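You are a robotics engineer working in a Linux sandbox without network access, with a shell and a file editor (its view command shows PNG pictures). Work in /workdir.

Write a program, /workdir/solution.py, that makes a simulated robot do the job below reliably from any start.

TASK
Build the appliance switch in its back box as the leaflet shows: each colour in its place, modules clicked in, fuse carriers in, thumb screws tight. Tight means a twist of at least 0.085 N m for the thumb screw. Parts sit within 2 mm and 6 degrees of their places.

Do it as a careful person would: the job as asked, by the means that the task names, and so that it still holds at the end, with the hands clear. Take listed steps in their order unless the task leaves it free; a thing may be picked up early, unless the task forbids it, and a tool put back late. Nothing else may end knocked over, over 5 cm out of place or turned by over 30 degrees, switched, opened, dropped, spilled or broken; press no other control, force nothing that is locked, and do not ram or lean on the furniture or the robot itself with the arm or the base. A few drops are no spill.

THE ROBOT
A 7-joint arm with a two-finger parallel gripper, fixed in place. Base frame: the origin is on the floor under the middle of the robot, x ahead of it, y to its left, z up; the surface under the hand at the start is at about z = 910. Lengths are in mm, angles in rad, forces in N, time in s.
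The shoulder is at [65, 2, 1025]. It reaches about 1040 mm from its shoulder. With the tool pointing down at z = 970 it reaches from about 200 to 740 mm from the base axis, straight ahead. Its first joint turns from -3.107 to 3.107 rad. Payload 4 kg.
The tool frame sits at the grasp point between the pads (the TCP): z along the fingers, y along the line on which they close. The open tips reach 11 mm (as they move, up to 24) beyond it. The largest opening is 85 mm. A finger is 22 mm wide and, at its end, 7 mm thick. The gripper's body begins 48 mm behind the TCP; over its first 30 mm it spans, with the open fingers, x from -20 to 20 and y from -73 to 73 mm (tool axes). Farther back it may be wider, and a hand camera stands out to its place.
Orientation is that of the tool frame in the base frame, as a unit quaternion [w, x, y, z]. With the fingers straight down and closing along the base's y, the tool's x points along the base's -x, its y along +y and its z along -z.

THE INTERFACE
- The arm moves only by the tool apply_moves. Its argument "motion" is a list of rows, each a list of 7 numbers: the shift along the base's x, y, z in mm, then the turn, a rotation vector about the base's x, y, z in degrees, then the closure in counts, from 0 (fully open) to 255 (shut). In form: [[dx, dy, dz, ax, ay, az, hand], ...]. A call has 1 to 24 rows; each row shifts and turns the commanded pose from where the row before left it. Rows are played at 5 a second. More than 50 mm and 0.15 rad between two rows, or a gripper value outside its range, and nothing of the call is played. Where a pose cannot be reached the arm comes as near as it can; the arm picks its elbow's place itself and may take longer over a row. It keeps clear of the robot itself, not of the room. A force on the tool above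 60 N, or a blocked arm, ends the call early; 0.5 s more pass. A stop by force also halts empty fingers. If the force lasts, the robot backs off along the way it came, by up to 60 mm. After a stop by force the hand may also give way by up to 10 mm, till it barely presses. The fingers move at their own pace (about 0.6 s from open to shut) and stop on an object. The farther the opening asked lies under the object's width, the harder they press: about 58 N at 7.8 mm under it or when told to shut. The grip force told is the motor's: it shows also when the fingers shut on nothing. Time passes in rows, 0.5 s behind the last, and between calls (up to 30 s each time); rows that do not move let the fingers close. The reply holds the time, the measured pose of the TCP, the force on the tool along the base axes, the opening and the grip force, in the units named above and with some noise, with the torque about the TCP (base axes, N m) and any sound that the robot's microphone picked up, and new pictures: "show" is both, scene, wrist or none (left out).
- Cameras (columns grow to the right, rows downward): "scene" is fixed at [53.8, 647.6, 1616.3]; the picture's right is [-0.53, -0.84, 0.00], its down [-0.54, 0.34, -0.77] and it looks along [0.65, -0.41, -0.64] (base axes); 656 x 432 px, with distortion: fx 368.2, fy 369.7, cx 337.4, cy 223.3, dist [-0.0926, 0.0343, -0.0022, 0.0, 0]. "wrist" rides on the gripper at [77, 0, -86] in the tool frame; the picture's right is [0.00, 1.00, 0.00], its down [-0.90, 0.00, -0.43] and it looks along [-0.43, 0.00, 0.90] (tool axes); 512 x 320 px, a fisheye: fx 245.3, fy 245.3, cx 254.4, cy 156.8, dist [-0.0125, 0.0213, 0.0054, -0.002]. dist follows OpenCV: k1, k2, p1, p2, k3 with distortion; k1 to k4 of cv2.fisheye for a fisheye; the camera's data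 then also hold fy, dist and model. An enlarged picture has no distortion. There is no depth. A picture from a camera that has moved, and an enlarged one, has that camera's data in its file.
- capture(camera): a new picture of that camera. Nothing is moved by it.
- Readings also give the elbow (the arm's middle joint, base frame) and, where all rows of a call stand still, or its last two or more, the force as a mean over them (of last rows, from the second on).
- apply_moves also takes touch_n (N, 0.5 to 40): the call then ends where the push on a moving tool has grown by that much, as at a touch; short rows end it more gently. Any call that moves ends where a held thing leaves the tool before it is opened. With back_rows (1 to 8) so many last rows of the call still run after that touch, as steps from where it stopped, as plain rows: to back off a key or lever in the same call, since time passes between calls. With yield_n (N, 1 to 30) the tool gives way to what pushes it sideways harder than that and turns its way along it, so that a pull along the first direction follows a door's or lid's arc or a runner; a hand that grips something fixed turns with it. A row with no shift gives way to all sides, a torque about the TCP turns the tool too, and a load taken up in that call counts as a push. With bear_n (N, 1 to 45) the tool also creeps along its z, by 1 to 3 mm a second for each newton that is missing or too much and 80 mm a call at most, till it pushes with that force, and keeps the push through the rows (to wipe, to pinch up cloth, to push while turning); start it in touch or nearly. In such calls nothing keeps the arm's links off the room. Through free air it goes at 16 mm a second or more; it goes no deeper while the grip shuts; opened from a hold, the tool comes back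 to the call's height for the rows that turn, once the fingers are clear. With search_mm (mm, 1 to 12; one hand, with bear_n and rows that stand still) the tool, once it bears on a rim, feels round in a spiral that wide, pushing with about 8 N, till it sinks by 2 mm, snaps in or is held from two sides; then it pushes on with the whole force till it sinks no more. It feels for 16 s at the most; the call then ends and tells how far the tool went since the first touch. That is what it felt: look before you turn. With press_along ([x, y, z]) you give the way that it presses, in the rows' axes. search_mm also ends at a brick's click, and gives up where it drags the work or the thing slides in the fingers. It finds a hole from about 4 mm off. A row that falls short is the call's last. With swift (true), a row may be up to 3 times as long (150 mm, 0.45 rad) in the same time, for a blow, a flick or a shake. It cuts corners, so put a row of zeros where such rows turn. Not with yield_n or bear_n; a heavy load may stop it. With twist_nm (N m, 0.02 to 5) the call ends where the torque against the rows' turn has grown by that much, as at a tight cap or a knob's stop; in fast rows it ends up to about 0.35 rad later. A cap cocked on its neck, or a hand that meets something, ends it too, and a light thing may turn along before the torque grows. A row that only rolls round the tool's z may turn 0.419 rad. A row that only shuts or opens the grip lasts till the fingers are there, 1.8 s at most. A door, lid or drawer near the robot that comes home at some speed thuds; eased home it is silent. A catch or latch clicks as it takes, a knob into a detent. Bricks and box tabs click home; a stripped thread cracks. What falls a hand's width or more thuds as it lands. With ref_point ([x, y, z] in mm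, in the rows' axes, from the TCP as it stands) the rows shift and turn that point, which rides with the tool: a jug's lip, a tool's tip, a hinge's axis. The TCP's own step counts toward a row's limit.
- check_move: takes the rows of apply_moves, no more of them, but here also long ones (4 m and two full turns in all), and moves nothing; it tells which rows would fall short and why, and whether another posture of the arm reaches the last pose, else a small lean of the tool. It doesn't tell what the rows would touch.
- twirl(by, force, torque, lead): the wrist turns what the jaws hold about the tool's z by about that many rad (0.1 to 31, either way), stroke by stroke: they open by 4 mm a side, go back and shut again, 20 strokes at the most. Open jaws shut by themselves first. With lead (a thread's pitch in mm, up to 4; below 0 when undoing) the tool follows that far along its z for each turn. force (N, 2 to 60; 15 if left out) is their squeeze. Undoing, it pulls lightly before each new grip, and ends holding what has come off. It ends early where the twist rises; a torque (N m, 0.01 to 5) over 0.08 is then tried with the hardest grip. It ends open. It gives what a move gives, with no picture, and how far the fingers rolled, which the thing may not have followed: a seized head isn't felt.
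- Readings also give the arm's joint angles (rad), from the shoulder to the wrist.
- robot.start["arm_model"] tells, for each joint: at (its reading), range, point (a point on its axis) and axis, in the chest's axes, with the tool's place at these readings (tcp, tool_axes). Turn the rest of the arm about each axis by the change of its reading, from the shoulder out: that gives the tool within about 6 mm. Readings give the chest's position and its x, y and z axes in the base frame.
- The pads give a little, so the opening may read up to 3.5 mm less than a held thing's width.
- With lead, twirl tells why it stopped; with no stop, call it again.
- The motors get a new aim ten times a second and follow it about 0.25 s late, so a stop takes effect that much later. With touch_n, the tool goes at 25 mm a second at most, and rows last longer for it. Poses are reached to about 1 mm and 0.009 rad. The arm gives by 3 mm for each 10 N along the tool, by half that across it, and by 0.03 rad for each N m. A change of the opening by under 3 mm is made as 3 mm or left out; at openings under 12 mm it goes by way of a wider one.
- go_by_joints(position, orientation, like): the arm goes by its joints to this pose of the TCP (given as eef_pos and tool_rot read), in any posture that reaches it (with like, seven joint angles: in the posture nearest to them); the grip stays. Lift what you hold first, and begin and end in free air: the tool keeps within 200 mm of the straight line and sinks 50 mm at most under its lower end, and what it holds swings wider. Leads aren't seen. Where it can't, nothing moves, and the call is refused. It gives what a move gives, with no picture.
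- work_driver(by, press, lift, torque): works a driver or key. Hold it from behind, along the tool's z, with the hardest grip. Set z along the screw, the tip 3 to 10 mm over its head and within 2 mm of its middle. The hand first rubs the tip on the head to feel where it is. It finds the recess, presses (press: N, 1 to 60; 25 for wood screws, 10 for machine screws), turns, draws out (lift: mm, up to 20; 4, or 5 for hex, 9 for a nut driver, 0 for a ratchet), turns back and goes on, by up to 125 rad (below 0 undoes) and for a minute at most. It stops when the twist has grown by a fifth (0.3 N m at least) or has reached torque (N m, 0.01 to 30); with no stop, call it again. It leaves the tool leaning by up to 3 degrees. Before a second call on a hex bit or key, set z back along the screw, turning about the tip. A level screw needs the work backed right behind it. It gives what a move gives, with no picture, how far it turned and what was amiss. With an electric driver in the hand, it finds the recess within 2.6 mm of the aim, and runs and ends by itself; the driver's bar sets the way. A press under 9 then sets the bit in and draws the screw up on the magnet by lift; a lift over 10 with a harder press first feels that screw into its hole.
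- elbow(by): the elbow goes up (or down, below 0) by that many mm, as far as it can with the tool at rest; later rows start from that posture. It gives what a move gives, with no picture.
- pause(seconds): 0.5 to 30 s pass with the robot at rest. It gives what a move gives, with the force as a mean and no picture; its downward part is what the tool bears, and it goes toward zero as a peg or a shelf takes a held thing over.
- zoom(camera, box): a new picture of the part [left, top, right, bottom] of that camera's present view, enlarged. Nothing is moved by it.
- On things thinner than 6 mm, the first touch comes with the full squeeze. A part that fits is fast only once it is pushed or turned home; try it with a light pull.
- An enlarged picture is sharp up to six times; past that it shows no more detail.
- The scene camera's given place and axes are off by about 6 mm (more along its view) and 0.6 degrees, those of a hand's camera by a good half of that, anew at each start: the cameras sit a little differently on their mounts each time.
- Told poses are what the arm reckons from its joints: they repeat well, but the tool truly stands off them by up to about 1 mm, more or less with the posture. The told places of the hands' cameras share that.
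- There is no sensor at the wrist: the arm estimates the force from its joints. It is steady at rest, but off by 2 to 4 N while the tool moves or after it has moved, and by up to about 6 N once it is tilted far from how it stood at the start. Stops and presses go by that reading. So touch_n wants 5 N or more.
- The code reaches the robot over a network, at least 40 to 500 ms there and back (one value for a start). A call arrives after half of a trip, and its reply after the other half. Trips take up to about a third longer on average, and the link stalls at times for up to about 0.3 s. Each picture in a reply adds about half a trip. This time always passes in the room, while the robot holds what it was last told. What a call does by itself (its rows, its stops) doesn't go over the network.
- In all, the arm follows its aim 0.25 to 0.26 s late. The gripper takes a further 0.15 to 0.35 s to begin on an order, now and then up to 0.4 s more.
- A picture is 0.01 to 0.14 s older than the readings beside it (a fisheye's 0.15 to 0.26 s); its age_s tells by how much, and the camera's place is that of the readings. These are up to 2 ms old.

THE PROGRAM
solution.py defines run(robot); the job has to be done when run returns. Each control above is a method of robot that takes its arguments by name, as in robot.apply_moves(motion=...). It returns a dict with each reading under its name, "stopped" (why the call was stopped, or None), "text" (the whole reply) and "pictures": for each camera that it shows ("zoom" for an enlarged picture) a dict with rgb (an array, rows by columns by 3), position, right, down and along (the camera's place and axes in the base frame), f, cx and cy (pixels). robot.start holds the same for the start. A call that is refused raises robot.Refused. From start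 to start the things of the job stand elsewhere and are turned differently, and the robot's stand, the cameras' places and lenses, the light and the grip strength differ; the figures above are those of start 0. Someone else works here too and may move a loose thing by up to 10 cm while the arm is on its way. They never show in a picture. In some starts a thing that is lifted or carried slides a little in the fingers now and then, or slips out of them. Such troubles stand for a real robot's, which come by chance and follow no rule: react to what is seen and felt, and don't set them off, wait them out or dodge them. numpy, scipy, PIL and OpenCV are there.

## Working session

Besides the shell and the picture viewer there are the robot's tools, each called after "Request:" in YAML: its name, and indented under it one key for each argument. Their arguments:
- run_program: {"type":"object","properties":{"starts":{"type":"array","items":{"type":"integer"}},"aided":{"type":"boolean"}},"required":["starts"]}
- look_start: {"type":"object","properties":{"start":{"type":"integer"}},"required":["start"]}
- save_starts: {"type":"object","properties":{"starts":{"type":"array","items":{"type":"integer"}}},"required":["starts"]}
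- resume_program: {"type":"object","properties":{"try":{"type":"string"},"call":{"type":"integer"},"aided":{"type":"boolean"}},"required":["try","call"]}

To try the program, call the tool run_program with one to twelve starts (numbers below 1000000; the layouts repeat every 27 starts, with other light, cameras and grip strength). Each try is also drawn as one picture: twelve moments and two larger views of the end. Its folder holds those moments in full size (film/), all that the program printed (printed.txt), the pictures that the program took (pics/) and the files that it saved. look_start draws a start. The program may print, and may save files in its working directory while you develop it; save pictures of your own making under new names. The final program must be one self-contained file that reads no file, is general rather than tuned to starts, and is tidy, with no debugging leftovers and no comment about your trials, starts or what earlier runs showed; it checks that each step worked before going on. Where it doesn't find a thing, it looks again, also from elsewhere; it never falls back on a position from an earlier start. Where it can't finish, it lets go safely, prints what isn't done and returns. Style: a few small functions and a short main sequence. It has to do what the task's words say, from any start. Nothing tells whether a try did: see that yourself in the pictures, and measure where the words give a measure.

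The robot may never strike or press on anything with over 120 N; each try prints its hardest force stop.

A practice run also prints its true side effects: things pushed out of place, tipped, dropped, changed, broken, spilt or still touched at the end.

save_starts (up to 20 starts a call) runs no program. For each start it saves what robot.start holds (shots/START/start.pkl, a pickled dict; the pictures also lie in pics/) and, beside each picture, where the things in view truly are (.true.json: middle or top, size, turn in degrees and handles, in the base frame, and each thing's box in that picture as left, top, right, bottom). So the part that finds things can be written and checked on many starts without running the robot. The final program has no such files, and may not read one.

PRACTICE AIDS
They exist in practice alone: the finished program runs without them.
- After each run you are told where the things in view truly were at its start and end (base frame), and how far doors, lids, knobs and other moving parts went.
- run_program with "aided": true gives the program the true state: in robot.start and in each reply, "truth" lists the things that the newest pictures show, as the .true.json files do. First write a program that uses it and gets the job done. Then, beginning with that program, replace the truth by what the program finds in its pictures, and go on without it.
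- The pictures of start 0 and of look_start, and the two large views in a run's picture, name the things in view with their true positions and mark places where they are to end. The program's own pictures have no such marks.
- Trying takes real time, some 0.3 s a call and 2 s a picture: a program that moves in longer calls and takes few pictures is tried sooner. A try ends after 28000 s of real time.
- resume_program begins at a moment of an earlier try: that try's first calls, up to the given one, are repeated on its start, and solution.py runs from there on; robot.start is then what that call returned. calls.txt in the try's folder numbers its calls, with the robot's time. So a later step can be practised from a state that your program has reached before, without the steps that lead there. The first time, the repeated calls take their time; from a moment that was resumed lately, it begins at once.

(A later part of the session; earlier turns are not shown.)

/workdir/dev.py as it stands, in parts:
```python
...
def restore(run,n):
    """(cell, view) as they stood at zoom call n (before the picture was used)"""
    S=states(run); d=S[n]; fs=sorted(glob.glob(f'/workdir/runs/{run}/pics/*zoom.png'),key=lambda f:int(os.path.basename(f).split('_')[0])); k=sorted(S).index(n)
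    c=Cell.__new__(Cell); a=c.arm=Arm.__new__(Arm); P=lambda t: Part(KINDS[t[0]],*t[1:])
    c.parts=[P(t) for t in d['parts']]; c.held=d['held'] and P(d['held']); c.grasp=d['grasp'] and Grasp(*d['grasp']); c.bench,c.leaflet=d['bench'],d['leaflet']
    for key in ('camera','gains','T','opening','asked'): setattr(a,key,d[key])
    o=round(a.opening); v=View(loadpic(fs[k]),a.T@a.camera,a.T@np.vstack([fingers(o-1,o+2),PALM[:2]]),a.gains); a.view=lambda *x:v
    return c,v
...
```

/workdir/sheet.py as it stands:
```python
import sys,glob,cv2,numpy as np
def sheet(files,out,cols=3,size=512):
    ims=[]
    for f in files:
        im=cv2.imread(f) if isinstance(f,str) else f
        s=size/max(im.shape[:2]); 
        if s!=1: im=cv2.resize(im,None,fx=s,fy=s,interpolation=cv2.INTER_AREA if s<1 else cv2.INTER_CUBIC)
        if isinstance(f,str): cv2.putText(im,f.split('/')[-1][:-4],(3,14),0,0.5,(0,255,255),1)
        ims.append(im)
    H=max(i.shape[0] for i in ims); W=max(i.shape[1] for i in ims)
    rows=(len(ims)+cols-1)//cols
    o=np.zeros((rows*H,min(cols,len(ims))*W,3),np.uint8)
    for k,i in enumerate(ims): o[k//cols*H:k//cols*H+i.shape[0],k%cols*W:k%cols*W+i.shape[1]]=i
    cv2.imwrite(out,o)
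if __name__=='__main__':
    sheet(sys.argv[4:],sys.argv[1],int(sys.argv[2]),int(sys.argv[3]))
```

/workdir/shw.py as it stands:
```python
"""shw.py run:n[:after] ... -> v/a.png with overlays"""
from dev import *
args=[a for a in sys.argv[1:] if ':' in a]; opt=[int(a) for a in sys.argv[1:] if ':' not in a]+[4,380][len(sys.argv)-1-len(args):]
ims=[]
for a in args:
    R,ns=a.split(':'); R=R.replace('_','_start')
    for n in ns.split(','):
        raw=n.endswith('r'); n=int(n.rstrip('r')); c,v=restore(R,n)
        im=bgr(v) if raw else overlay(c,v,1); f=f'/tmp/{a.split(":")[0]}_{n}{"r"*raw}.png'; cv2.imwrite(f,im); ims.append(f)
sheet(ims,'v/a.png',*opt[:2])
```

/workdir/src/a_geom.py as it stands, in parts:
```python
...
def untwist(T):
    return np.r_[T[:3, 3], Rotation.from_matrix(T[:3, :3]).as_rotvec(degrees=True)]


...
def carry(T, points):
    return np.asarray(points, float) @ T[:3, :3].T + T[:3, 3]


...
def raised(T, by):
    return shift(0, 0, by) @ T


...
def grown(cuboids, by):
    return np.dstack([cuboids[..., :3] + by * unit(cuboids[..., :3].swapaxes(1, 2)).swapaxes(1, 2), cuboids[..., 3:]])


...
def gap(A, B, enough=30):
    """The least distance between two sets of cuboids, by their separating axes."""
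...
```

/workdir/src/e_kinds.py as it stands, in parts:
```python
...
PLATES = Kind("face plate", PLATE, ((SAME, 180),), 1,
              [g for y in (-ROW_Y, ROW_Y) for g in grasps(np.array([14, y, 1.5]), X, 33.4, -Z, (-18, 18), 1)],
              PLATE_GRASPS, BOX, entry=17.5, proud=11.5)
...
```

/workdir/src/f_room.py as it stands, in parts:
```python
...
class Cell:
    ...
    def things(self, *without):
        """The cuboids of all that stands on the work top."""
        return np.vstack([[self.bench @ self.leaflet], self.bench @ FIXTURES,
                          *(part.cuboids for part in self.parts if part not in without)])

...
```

View /workdir/v/a.png

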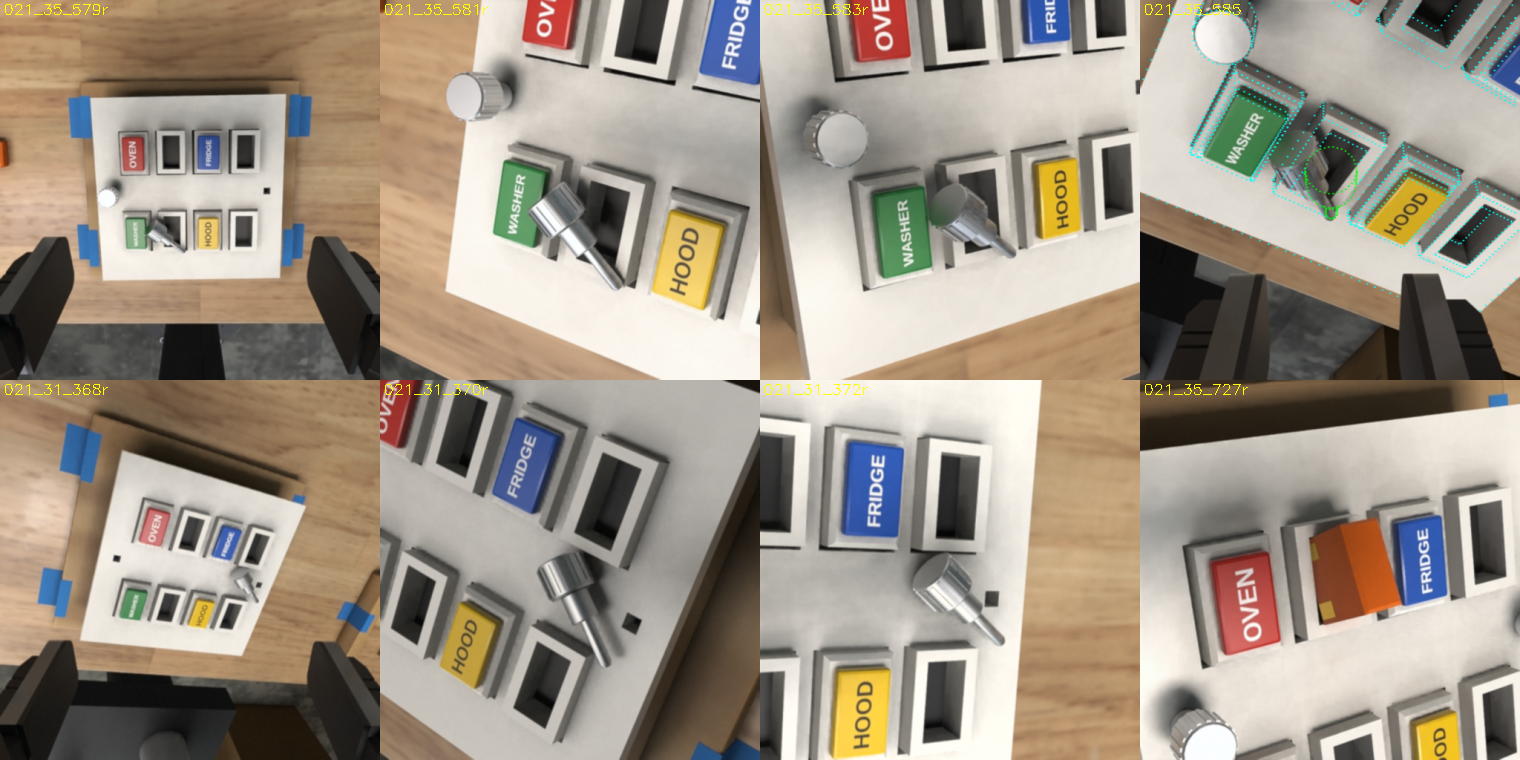

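```bash
cd /workdir && awk -F'[][ ]' '$2>=727 && $2<=736 || $2>=780 && $2<=800' runs/021_start35/log.txt | grep -v "\]    \." | cut -c1-170 | head -30; cat > /tmp/a.py <<'E'
from dev import *
c,v=restore('021_start32',382)
p=[p for p in c.parts if p.kind is PLATES][0]; print(untwist(inv(c.bench)@p.T))
T=c.things(p); cub=grown(p.cuboids,-1.5)
for z in (0,2,8,14,20,30,45):
    g=[gap(raised(cub,z),t[None]) for t in T]; k=np.argmin(g); print(z,round(min(g),1),k,carry(inv(c.bench),T[k][:3,3]))
E
./rx /tmp/a.py; python3 shw.py 021_32:376,378,380 3 400
```

```text
[727 1830s] rummaged [0.75, 0.75, 0.75, 0.75]
[727 1830s]   fallen fuse carrier [-12.5  34.2  70.1] up [-0.1 -0.3  1. ] m 0.00 s 0.00 ([0.25, -0.03], 0.53) | fuse c err [ 0.  -0.9 -0.4]
[729 1839s]   seen fuse carrier [-12.5  34.3  70.1] up [-0.1 -0.3  1. ] m 0.72 s 0.71 ([0.06, 0.0], 0.07) | fuse c err [ 0.1 -1.  -0.4]
[731 1841s]   seen fuse carrier [-12.8  34.2  70.2] up [-0.1 -0.3  1. ] m 0.35 s 0.85 ([0.22, -0.1], 0.38) | fuse c err [ 0.1 -0.7 -0.3]
[733 1845s]   seen fuse carrier [-12.6  34.1  70.2] up [-0.1 -0.3  1. ] m 0.66 s 0.80 ([0.23, -0.06], 0.52) | fuse c err [-0.  -0.9 -0.3]
[735 1847s]   seen fuse carrier [-12.8  34.4  70.2] up [-0.1 -0.3  1. ] m 0.53 s 0.78 ([0.25, 0.01], 0.3) | fuse c err [ 0.2 -0.7 -0.3]
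[735 1847s] TROUBLE there is no way to take the fuse carrier 
[780 1909s]   seen fuse carrier [-12.8  34.1  70.3] up [-0.1 -0.3  0.9] m 0.53 s 0.79 ([0.26, 0.0], 0.3) | fuse c err [-0.  -0.7 -0.2]
[780 1909s] TROUBLE there is no way to take the fuse carrier 
[783 1913s]   seen fuse carrier [-12.5  34.2  70.3] up [-0.1 -0.3  1. ] m 0.68 s 0.75 ([0.06, 0.01], 0.08) | fuse c err [ 0.1 -1.  -0.2]
[785 1915s]   seen fuse carrier [-12.6  34.2  70.3] up [-0.1 -0.3  1. ] m 0.35 s 0.85 ([0.2, -0.1], 0.37) | fuse c err [ 0.  -0.9 -0.2]
[787 1918s]   seen fuse carrier [-12.8  34.4  70.4] up [-0.1 -0.3  0.9] m 0.66 s 0.77 ([0.23, -0.06], 0.52) | fuse c err [ 0.2 -0.6 -0.1]
[789 1921s]   seen fuse carrier [-13.   34.2  70.4] up [-0.1 -0.3  0.9] m 0.51 s 0.79 ([0.26, 0.0], 0.3) | fuse c err [ 0.  -0.5 -0.1]
[789 1921s] plan fuse carrier [(0, 140, 2.4), (157, 140, 1.2), (157, 1, 1.2), (1, 1, 2.3)] 212
[791 1925s]   seen fuse carrier [-12.6  34.2  70.4] up [-0.1 -0.3  1. ] m 0.75 s 0.79 ([0.01, 0.01], 0.01) | fuse c err [ 0.1 -0.9 -0.1]
[793 1929s] take fuse carrier 12 left 0.71 [-0.24 -0.59 -0.32 -0.15  0.04 -0.18]
[797 1937s] put down fuse carrier 0.04 [160.    20.     0.    -0.     0.    29.99]
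[799 1940s] plan fuse carrier [(0, 1, 1.2), (1, 1, 2.3)] 10
[ 145.85    1.68   10.24  -13.2     0.2  -179.1 ]
0 -2.3 49 [145.37 -28.22   6.76]
2 -0.3 49 [145.37 -28.22   6.76]
8 5.7 49 [145.37 -28.22   6.76]
14 6.3 8 [67.3   0.   33.55]
20 6.3 8 [67.3   0.   33.55]
30 6.3 8 [67.3   0.   33.55]
45 19.3 8 [67.3   0.   33.55]
```

View /workdir/v/a.png

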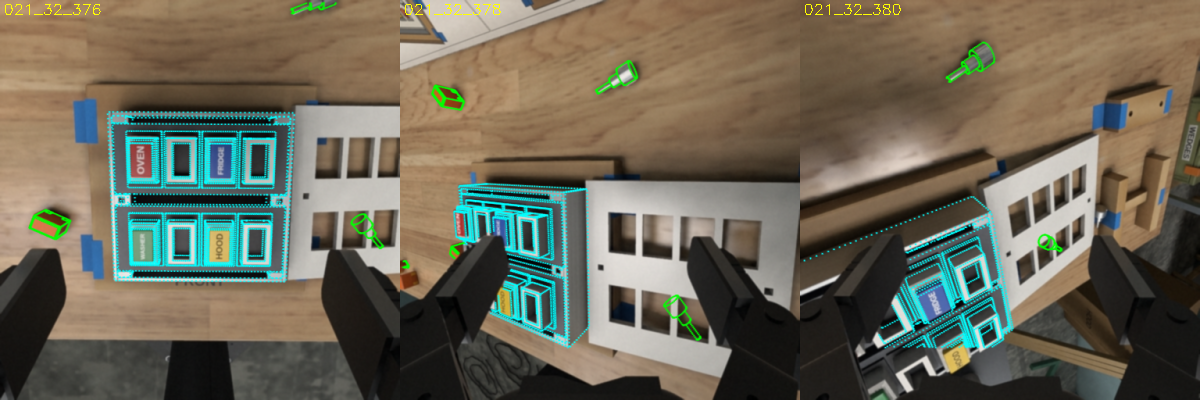

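```bash
cd /workdir && wc -l src/*.py
```

```text
  131 src/a_geom.py
  106 src/b_shapes.py
  198 src/c_vision.py
  154 src/d_arm.py
  114 src/e_kinds.py
  101 src/f_room.py
  333 src/g_sight.py
  112 src/h_plan.py
  285 src/i_work.py
   73 src/j_main.py
   37 src/z_dev.py
 1644 total
```

```bash
cd /workdir && cat src/a_geom.py src/b_shapes.py src/c_vision.py
```

```text
"""Builds the appliance switch in its back box, guided by the wrist camera.

Lengths are in mm, turns in degrees, joint angles in rad. A pose is a 4 x 4 matrix, and so is a
cuboid: it maps the cube from -1 to 1. The bench frame lies on the work top under the middle of
the back box, with x to the right and y to the back as seen from the FRONT label.
"""
from contextlib import suppress
from copy import copy
from dataclasses import dataclass
from functools import lru_cache, reduce
from itertools import product

import cv2
import numpy as np
from numpy.linalg import inv, norm
from scipy.optimize import least_squares
from scipy.sparse import csgraph, csr_matrix
from scipy.spatial.transform import Rotation

X, Y, Z = np.eye(3)
SAME = np.eye(4)
NOTHING = np.zeros((0, 4, 4))


class Trouble(Exception):
    """A step did not work as planned."""


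# ---------------------------------------------------------------- geometry

def pose(rotation, position=(0, 0, 0)):
    T = np.eye(4)
    T[:3, :3], T[:3, 3] = rotation, position
    return T


def shift(*by):
    return pose(np.eye(3), np.ravel(by))


def turn(axis, degrees=1.0):
    return pose(cv2.Rodrigues(np.radians(np.asarray(axis, float) * degrees))[0])


def twist(x):
    """The pose of a shift x[:3] and a rotation vector x[3:]."""
    return pose(turn(x[3:])[:3, :3], x[:3])


def untwist(T):
    return np.r_[T[:3, 3], Rotation.from_matrix(T[:3, :3]).as_rotvec(degrees=True)]


def apart(A, B):
    """The distance and the angle between two poses."""
    d = untwist(inv(A) @ B)
    return norm(d[:3]), norm(d[3:])


def carry(T, points):
    return np.asarray(points, float) @ T[:3, :3].T + T[:3, 3]


def unit(v):
    return v / (norm(v, axis=-1, keepdims=True) + 1e-12)


def aimed(position, z, y):
    return pose(np.array([np.cross(y, z), y, z]).T, position)


def heading(v):
    return np.degrees(np.arctan2(v[1], v[0]))


def raised(T, by):
    return shift(0, 0, by) @ T


def backed(T, by):
    return T @ shift(0, 0, -by)


def between(A, B, share):
    return A @ twist(share * untwist(inv(A) @ B))


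def line(start, goal, step=45):
    distance, angle = apart(start, goal)
    n = int(max(distance / step, angle / 8)) + 1
    return [between(start, goal, k / n) for k in range(1, n + 1)]


def cuboid(*spans):
    low, high = np.sort(np.array(spans, float)).T
    return pose(np.diag(high - low) / 2, (high + low) / 2)


def grown(cuboids, by):
    return np.dstack([cuboids[..., :3] + by * unit(cuboids[..., :3].swapaxes(1, 2)).swapaxes(1, 2), cuboids[..., 3:]])


def lowest(cuboids):
    return (cuboids[..., 2, 3] - abs(cuboids[..., 2, :3]).sum(-1)).min(-1)


def gap(A, B, enough=30):
    """The least distance between two sets of cuboids, by their separating axes."""
    reach = abs(A[:, None, :3, :3]).sum(-1) + abs(B[:, :3, :3]).sum(-1)
    i, j = np.nonzero((abs(A[:, None, :3, 3] - B[:, :3, 3]) - reach).max(-1) < enough)
    if not len(i):
        return enough
    a, b = A[i, :3, :3].swapaxes(1, 2), B[j, :3, :3].swapaxes(1, 2)
    axes = unit(np.hstack([a, b, np.cross(a[:, :, None], b[:, None]).reshape(-1, 9, 3)]))
    spans = abs(axes @ np.dstack([(A[i] - B[j])[:, :3, 3:], A[i, :3, :3], B[j, :3, :3]]))
    return min(enough, (spans[..., 0] - spans[..., 1:].sum(-1)).max(1).min())


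def hidden(cuboids, eye, points):
    """Which points lie behind one of the cuboids as seen from eye."""
    rays = points.reshape(-1, 3) - eye
    behind, low, high = np.zeros(len(rays), bool), np.minimum(rays.min(0), 0), np.maximum(rays.max(0), 0)
    for C in cuboids:
        if (abs(C[:3, 3] - eye - (low + high) / 2) < abs(C[:3, :3]).sum(1) + (high - low) / 2).all():
            U = inv(C)
            slope, start = U[:3, :3] @ rays.T + 1e-12, carry(U, eye)[:, None]
            middle, half = -start / slope, 1 / abs(slope)
            behind |= (middle - half).max(0).clip(0) < (middle + half).min(0).clip(None, 1)
    return behind.reshape(points.shape[:-1])


# ---------------------------------------------------------------- shapes

NONE, ANY, DARK, LIGHT, METAL, ORANGE, RED, YELLOW, GREEN, BLUE, TAPE = range(-2, 9)


class Solid:
    """A convex prism or frustum between two rings of corners."""

    def __init__(self, low, high, paint):
        n, corners = len(low), np.vstack([low, high])
        i, j = np.arange(n), np.roll(np.arange(n), -1)
        self.paint, self.cuboid = paint, cuboid(*zip(corners.min(0), corners.max(0)))
        self.normals = unit(np.vstack([np.cross(low[j] - low, high - low), -Z, Z]))
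        self.offsets = (self.normals * np.vstack([low, low[0], high[0]])).sum(1)
        self.edges = corners[np.c_[np.r_[i, i + n, j], np.r_[j, j + n, j + n]]]
        self.faces = np.c_[np.r_[i, i, i], np.r_[[n] * n, [n + 1] * n, j]]
        self.sharp = self.normals[self.faces].prod(1).sum(1) < 0.8

    def depth(self, eye, rays):
        """At which multiple of each ray it enters the solid."""
        slope = self.normals @ rays.T + 1e-9
        t = (self.offsets - 0.02 - self.normals @ eye)[:, None] / slope
        enter, leave = np.where(slope < 0, t, 0).max(0), np.where(slope > 0, t, np.inf).min(0)
        return np.where(enter < leave, enter, np.inf)


class Shape:
    def __init__(self, *solids):
        self.solids, self.cuboids = solids, np.array([s.cuboid for s in solids])
        corners = np.vstack([s.edges[:, 0] for s in solids])
        self.middle, self.radius = (corners.min(0) + corners.max(0)) / 2, norm(np.ptp(corners, axis=0)) / 2
        self.corners, self.paints = corners, sorted({s.paint for s in solids} - {ANY})

    def cast(self, eye, rays):
        """The paint that each ray meets, and how deep it lies."""
        depths, paints = np.array([s.depth(eye, rays) for s in self.solids]), np.array([s.paint for s in self.solids])
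        return np.where(np.isfinite(depths).any(0), paints[depths.argmin(0)], NONE), depths.min(0)

    def outline(self, eye):
        """Points on the edges that are seen from eye, and the edges' directions."""
        edges = []
        for s in self.solids:
            facing = (s.normals @ eye > s.offsets)[s.faces].sum(1)
            edges += list(s.edges[(facing == 1) | (facing == 2) & s.sharp])
        start, span = np.array(edges)[:, 0], np.diff(edges, axis=1)[:, 0]
        counts = (norm(span, axis=1) / (0.8 + self.radius / 40)).round().astype(int)
        k, t = np.repeat(np.arange(len(edges)), counts), np.hstack([(np.arange(n) + 0.5) / n for n in counts if n])
        rays, directions = start[k] + t[:, None] * span[k] - eye, unit(span[k])
        aside, seen = 0.5 * unit(np.cross(rays, directions)), self.cast(eye, rays)[1] > 1
        (left, near), (right, far) = (self.cast(eye, rays + side * aside) for side in (-1, 1))
        real = (left != right) | (abs(np.minimum(near + far, 9) - 2) * norm(rays, axis=1) > 0.25)
        return eye + rays[seen & real], directions[seen & real]


def block(x, y, z, paint, at=(0, 0), taper=0):
    ring = np.array([[-1, -1], [1, -1], [1, 1], [-1, 1]]) / 2
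    sizes = np.array([x, y]) - 2 * np.array([[max(-taper, 0)], [max(taper, 0)]])
    return Solid(*(np.c_[ring * size + at, [height] * 4] for size, height in zip(sizes, z)), paint)


def rod(diameters, z):
    ring = np.array([turn(Z, angle)[:2, 0] for angle in range(0, 360, 30)]) * 0.505
    return Solid(*(np.c_[ring * d, [height] * 12] for d, height in zip(diameters, z)), METAL)


def ladder(length, width, window, z, paint, y=0):
    """A slab with a row of four windows."""
    rail, end, inner = (width - window[1]) / 2, (length - 84 - window[0]) / 2, (z[0] + 0.05, z[1] - 0.05)
    return ([block(length, rail, z, paint, (0, y + s * (width - rail) / 2)) for s in (-1, 1)]
            + [block(28 - window[0], window[1] + 1, inner, paint, (x, y)) for x in (-28, 0, 28)]
            + [block(end, window[1] + 1, inner, paint, (s * (length - end) / 2, y)) for s in (-1, 1)])


def collar(outer, inner, z, paint, at=(0, 0)):
    """A block with an upright hole through it."""
    x, y = np.subtract(outer, inner) / 2
    return ([block(x, outer[1], z, paint, (at[0] + s * (outer[0] - x) / 2, at[1])) for s in (-1, 1)]
            + [block(inner[0] + 0.5, y, (z[0], z[1] - 0.05), paint, (at[0], at[1] + s * (outer[1] - y) / 2))
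               for s in (-1, 1)])


SCREW_X, ROW_Y, COLUMNS_X = 60.3, 31, (-42, -14, 14, 42)
MODULE_BASE = (block(22, 36, (-22, -20), DARK, taper=-2), block(22, 36, (-20, 0), DARK), block(26, 42, (0, 2), DARK))
SWITCH = Shape(*MODULE_BASE, block(21, 32, (2, 12.5), LIGHT), block(21, 32, (12.5, 14), LIGHT, taper=1.5),
               block(16, 25, (14, 17.5), ANY))
FUSE = Shape(*MODULE_BASE, *collar((21, 32), (13, 25), (2, 14), LIGHT))
MODULE = Shape(*MODULE_BASE, block(21, 32, (2, 14), LIGHT), block(15, 25, (14, 14.2), ANY))  # either of the two
FRAME = Shape(*ladder(130.4, 52.6, (23, 37), (0, 8), DARK))
CARRIER = Shape(block(12, 24, (0, 23), ORANGE), block(12, 24, (23, 24), ORANGE, taper=1),
                *(block(12.2, 4.4, (0.1, 5), YELLOW, (0, y)) for y in (-8, 8)))
SCREW = Shape(rod((1.6, 3.5), (0, 1)), rod((3.5, 3.5), (1, 15.4)), rod((8, 8), (15.4, 24.4)), rod((14, 14), (24.4, 35)))
PLATE = Shape(*(s for y in (-ROW_Y, ROW_Y) for s in ladder(146, 35, (22.6, 33.6), (0, 8), LIGHT, y)[2:]),
              *(block(146, 25.2, (0, 8), LIGHT, (0, y)) for y in (-60.4, 60.4)),
              block(2 * SCREW_X - 4.2, 28.4, (0, 8), LIGHT),
              *(block(10.6, 28.4, (0, 8), LIGHT, (x, 0)) for x in (-67.7, 67.7)),
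              *(block(6, 12.1, (0, 7.95), LIGHT, (x * SCREW_X, y)) for x in (-1, 1) for y in (-8.15, 8.15)))
BOX = Shape(*collar((137.2, 131.5), (132, 126), (18, 49.1), METAL), block(132, 126, (18, 20.7), METAL),
            *(block(10.2, 126, (20.7, 41.5), METAL, (x * 60.9, 0)) for x in (-1, 1)),
            *(block(10.2, 5, (41.5, 48.7), METAL, (x * 60.9, y)) for x in (-1, 1) for y in (-60.5, 60.5)),
            *(s for x in (-1, 1) for s in collar((10.2, 8), (4.2, 4.2), (41.5, 49.1), METAL, (x * 60.9, 0))))
PLATE_STAND = shift(285.5, -35.5, 22)
BENCH = Shape(*(block(20, 35, (0, 18), TAPE, (x, y)) for x in (-97, 97) for y in (-60, 60)),
              block(137, 132, (20, 50), METAL),
              *(block(146, 26, (22, 30), LIGHT, PLATE_STAND[:2, 3] + (0, y)) for y in (-60, 0, 60)),
              *(block(19, 96, (22, 30), LIGHT, PLATE_STAND[:2, 3] + (x, 0)) for x in (-63, 63)))
LEAFLET, LEAFLET_FOOT = (Shape(block(430, 6, (0, height), LIGHT, (0, 3))) for height in (305, 60))
# ---------------------------------------------------------------- vision

WOOD = np.array([1.215, 1, 0.77])
COLOURS = (21, 10, 0.46), (0, 12, 0.3), (50, 13, 0.42), (135, 40, 0.17), (233, 15, 0.25), (208, 10, 0.35)
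SHIFTS = np.linspace(-1, 1, 41)


def ramp(value, zero, one):
    return np.clip((value - zero) / (one - zero), 0, 1)


def blur(image, sigma):
    return cv2.GaussianBlur(image, (0, 0), sigma)


def camera_pose(picture):
    axes = np.array([picture["right"], picture["down"], picture["along"]]).T
    return pose(Rotation.from_matrix(axes).as_matrix(), picture["position"])


def wood_colour(rgb):
    hue, saturation, _ = cv2.split(cv2.cvtColor(rgb, cv2.COLOR_RGB2HSV))
    wood = (abs(hue - 31) < 10) & (abs(saturation - 0.37) < 0.14)
    return np.median(rgb[wood], 0) if wood.mean() > 0.05 else 0.48 * WOOD


def paint_maps(rgb):
    """For each pixel, how much it looks like each paint. Greyness and brightness count against the wood's."""
    hue, saturation, value = cv2.split(cv2.cvtColor(rgb, cv2.COLOR_RGB2HSV))
    value = value / wood_colour(rgb)[0]
    wood = np.float32((abs(hue - 30) < 12) & (saturation > 0.1) & (saturation < 0.55) & (value > 0.7))
    warmth = (cv2.blur(wood * saturation, (71, 71)) + 0.07) / (cv2.blur(wood, (71, 71)) + 0.2)
    warm = np.where(abs(hue - 220) < 60, 0.5, 1) * saturation / warmth
    grey = ramp(warm, 0.62, 0.38)
    colours = [ramp(abs((hue - middle + 180) % 360 - 180), width + 3, width - 3)
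               * ramp(saturation * value / (value + 0.08), least, least + 0.1) for middle, width, least in COLOURS]
    return np.float32(np.dstack([np.maximum(grey * ramp(value, 1.0, 0.75), ramp(value, 0.33, 0.22)),
                                 grey * ramp(value, 0.55, 0.85), ramp(warm, 0.8, 0.55), *colours]))


def edge_field(image, faint):
    """The edges of an image as unit vectors at twice their angle, so that both senses agree."""
    gx, gy = (np.atleast_3d(cv2.Sobel(image, -1, *order, scale=1 / 8)) for order in ((1, 0), (0, 1)))
    xx, yy, xy = (gx * gx).sum(-1), (gy * gy).sum(-1), (gx * gy).sum(-1)
    return np.dstack([xx - yy, 2 * xy]) / (xx + yy + faint ** 2)[..., None]


class View:
    """An enlarged picture, with its camera's pose and the cuboids of the hand that is in it."""

    def __init__(self, picture, T, hand, gains):
        self.T, self.hand = T, hand
        self.eye, self.f, self.centre = self.T[:3, 3], picture["f"], np.array([picture["cx"], picture["cy"]])
        self.rgb = blur(np.float32(picture["rgb"] * gains / 255), 0.8)
        self.paints, self.size = paint_maps(self.rgb), np.array(self.rgb.shape[1::-1])

    def project(self, points):
        v = (points - self.eye) @ self.T[:3, :3]
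        return v[..., :2] / np.maximum(v[..., 2:], 1) * self.f + self.centre

    def sees(self, points, covers=NOTHING):
        inside = (abs(self.project(points) - self.size / 2) < self.size / 2 - 3).all(-1)
        return inside & ~hidden(np.vstack([self.hand, covers]), self.eye, points)

    def onto(self, points, height):
        """Where the lines of sight through these points cross a level."""
        return self.eye + (points - self.eye) * (height - self.eye[2]) / (points[..., 2:] - self.eye[2])

    def sample(self, image, points):
        pixels = self.project(points).astype(np.float32)
        return np.dstack([cv2.remap(layer, pixels, None, cv2.INTER_LINEAR, borderMode=cv2.BORDER_REPLICATE)
                          for layer in cv2.split(image)])

    def mask(self, cuboids):
        """The pixels that the cuboids cover."""
        mask = np.zeros(self.rgb.shape[:2], np.float32)
        for C in cuboids:
            corners = self.project(carry(C, list(product((-1, 1), repeat=3)))).round().astype(np.int32)
            cv2.fillConvexPoly(mask, cv2.convexHull(corners), 1)
        return mask

    def fade(self, cuboids):
        """Takes an evenly grey thing out of the metal paint, all but the brighter things on it."""
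        inside, tone = self.mask(cuboids) > 0, self.rgb[..., 2]
        if inside.any():
            self.paints[..., METAL] *= 1 - self.mask(grown(cuboids, 2)) * ramp(tone / np.median(tone[inside]), 1.35, 1.1)

    def changes(self, before, corners):
        """Where the picture differs from an earlier one from about the same place, both showing the four corners."""
        warp = cv2.getPerspectiveTransform(np.float32(before.project(corners)), np.float32(self.project(corners)))
        then = np.log(cv2.warpPerspective(before.rgb, warp, self.size.tolist(), borderMode=cv2.BORDER_REPLICATE) + 0.04)
        now, near = np.log(self.rgb + 0.04), np.ones((5, 5))
        now -= np.median(now - then)
        return ramp(np.maximum(cv2.erode(then, near) - now, now - cv2.dilate(then, near)).max(2), 0.1, 0.25)

    def ground(self, middle, cells, cell, covers=NOTHING):
        """A level grid of points, and at each the paints, whether it is seen, and the edge field."""
        k = np.arange(-cells, cells + 1) * cell
        grid = middle + k[None, :, None] * X + k[:, None, None] * Y
        seen = self.sees(grid, covers).astype(np.float32)
        smooth = max(0.3, 0.45 * cell * self.f / norm(middle - self.eye))
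        paints, tones = self.sample(blur(self.paints, smooth), grid), self.sample(blur(self.rgb, smooth), grid)
        edges = edge_field(np.sqrt(tones + 0.02), 0.03) * cv2.erode(seen, np.ones((3, 3)))[..., None]
        return grid, np.dstack([paints * seen[..., None], seen, edges])


def template(shape, T, view, grid):
    """Weights for the layers of View.ground that favour the shape at this pose, and their mass."""
    rays = (grid - view.eye).reshape(-1, 3) @ T[:3, :3]
    paint = shape.cast(carry(inv(T), view.eye), rays)[0].reshape(grid.shape[:2])
    masks = np.float32(np.dstack([paint == p for p in shape.paints]))
    ring = np.subtract(*(cv2.dilate(np.float32(paint != NONE), np.ones((n, n))) for n in (9, 3)))[..., None]
    edges = edge_field(masks, 0.2) * 1.2
    weights = np.dstack([2 * masks - ring * masks.sum((0, 1)) / ring.sum(), -masks.sum(-1), edges])
    return np.float32(weights), masks.sum(-1) + norm(edges, axis=-1)


def search(view, shape, poses, radius, covers, cell=None):
    """Slides each pose of the shape over its level. Gives them, the best first, each with how well its seen part matches."""
    middles = [carry(T, shape.middle) for T in poses]
    middle, results, cell = np.mean(middles, 0), [], cell or 0.6 + shape.radius / 40
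    extent = max(abs(view.onto(carry(T, shape.corners), middle[2]) - middle).max() for T in poses)
    inner, slack = int(extent / cell) + 5, int(radius / cell) + 1
    grid, features = view.ground(middle, inner + slack, cell, covers)
    layers = cv2.split(features[..., shape.paints + [-3, -2, -1]])
    for T, own_middle in zip(poses, middles):
        weights, mass = template(shape, T, view, grid[slack:-slack, slack:-slack])
        scores = sum(cv2.matchTemplate(*pair, cv2.TM_CCORR) for pair in zip(layers, cv2.split(weights)))
        i, j = np.unravel_index(scores.argmax(), scores.shape)
        moved = view.onto(view.onto(own_middle, middle[2]) + grid[i + inner, j + inner] - middle, own_middle[2])
        seen = layers[-3][i:i + len(mass), j:j + len(mass)]
        results.append((scores[i, j], shift(moved - own_middle) @ T, scores[i, j] / ((mass * (0.1 + seen)).sum() + 1)))
    return [result[1:] for result in sorted(results, key=lambda result: -result[0])]


def edge_marks(view, shape, T, reach, covers):
    """The shape's visible edge points, the picture's direction across each (in mm a pixel), and for
    each of the SHIFTS across it the offset and the strength of the nearest edge of the picture."""
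    points, directions = shape.outline(carry(inv(T), view.eye))
    seen = view.sees(carry(T, points), covers)
    points, directions = points[seen], directions[seen]
    if len(points) < 5:
        raise Trouble("it is out of sight")
    scale = view.f / ((carry(T, shape.middle) - view.eye) @ view.T[:3, 2])
    pixels = view.project(carry(T, points))
    along = unit(view.project(carry(T, points + 0.1 * directions)) - pixels)
    across, k = along[:, ::-1] * [-1, 1], np.arange(-int(reach * scale) - 4, int(reach * scale) + 5)
    probes = pixels[:, None, None] + k[:, None, None] * across[:, None, None] + np.arange(-3, 4, 1.5)[:, None] * along[:, None, None]
    profiles = cv2.remap(view.rgb, probes.reshape(len(points), -1, 2).astype(np.float32), None, cv2.INTER_LINEAR,
                         borderMode=cv2.BORDER_REPLICATE).reshape(len(points), len(k), 5, 3).mean(2)
    slopes = norm(profiles[:, 2:] - profiles[:, :-2], axis=2) / 2
    before, here, after = slopes[:, :-2], slopes[:, 1:-1], slopes[:, 2:]
    contrast = here / np.sqrt(profiles[:, 2:-2].mean(2) + 0.05)
    peak = (here >= before) & (here > after) & (contrast > 0.012)
    offsets = (k[2:-2] + np.clip((before - after) / (2 * (before - 2 * here + after) - 1e-9), -0.5, 0.5)) / scale
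    strengths = peak * ramp(contrast, 0.008, 0.06) ** 0.5
    distances = abs(offsets[:, None] - reach * SHIFTS[:, None]) + 0.3 * (1 - strengths[:, None]) + 99 * ~peak[:, None]
    nearest = np.arange(len(points))[:, None], distances.argmin(2)
    return points, across / scale, offsets[nearest], strengths[nearest]


def fit(views, shape, place, sigma, covers):
    """Finds the x, of about the size sigma, for which the pose place(x) lays the shape's edges on
    the pictures' edges. Gives that pose and the share of the edges that the pictures bear out."""
    found, steps = np.zeros(len(sigma)), np.eye(len(sigma))
    for starts, reach in ((150, 2.5 * max(sigma[:3]) + 1), (20, 2), (1, 1)):
        marks = [edge_marks(view, shape, place(found * sigma), reach, covers) for view in views]
        _, across, offsets, strengths = map(np.vstack, zip(*marks))
        pixels = np.array([np.vstack([view.project(carry(T, mark[0])) for view, mark in zip(views, marks)])
                           for T in (place(x * sigma) for x in (found, *(found + 0.01 * steps)))])
        J = ((pixels[1:] - pixels[0]) * across).sum(-1).T * 100
        x = found + np.random.default_rng(0).normal(size=(starts, len(sigma))) * np.sqrt(np.c_[:starts] / 150)
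        for tolerance in np.geomspace(0.3 * reach + 0.4, 0.25 + 0.8 * norm(across[0]), 8):
            moved = (x - found) @ J.T
            nearest = np.arange(len(J)), np.searchsorted(SHIFTS[:-1] * reach, moved)
            miss = offsets[nearest] - moved
            weights = strengths[nearest] / (1 + (miss / tolerance) ** 2) ** 2
            weighted = 3 * weights[:, None] * J.T
            x += np.linalg.solve(weighted @ J + steps, weighted @ miss[..., None] - x[..., None])[..., 0]
        winner = (weights.sum(1) - (x ** 2).sum(1)).argmax()
        found = x[winner]
    return place(found * sigma), weights[winner].mean()


def refine(views, shape, T, sigma, covers=NOTHING, axes=SAME):
    """The pose fitted to the pictures, free by sigma along and about the axes, and its support."""
    pivot = pose(axes[:3, :3], carry(T, shape.middle))
    rest = inv(pivot) @ T
    return fit(views, shape, lambda x: pivot @ twist(x) @ rest, np.array(sigma, float), covers)


def best(fits):
    return max(fits, key=lambda fit: fit[1], default=(None, 0))


def likeliest(fits):
    """The first of some fits, unless a later one is clearly better borne out."""
    return reduce(lambda first, other: other if other[1] > first[1] + 0.05 else first, fits)
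```

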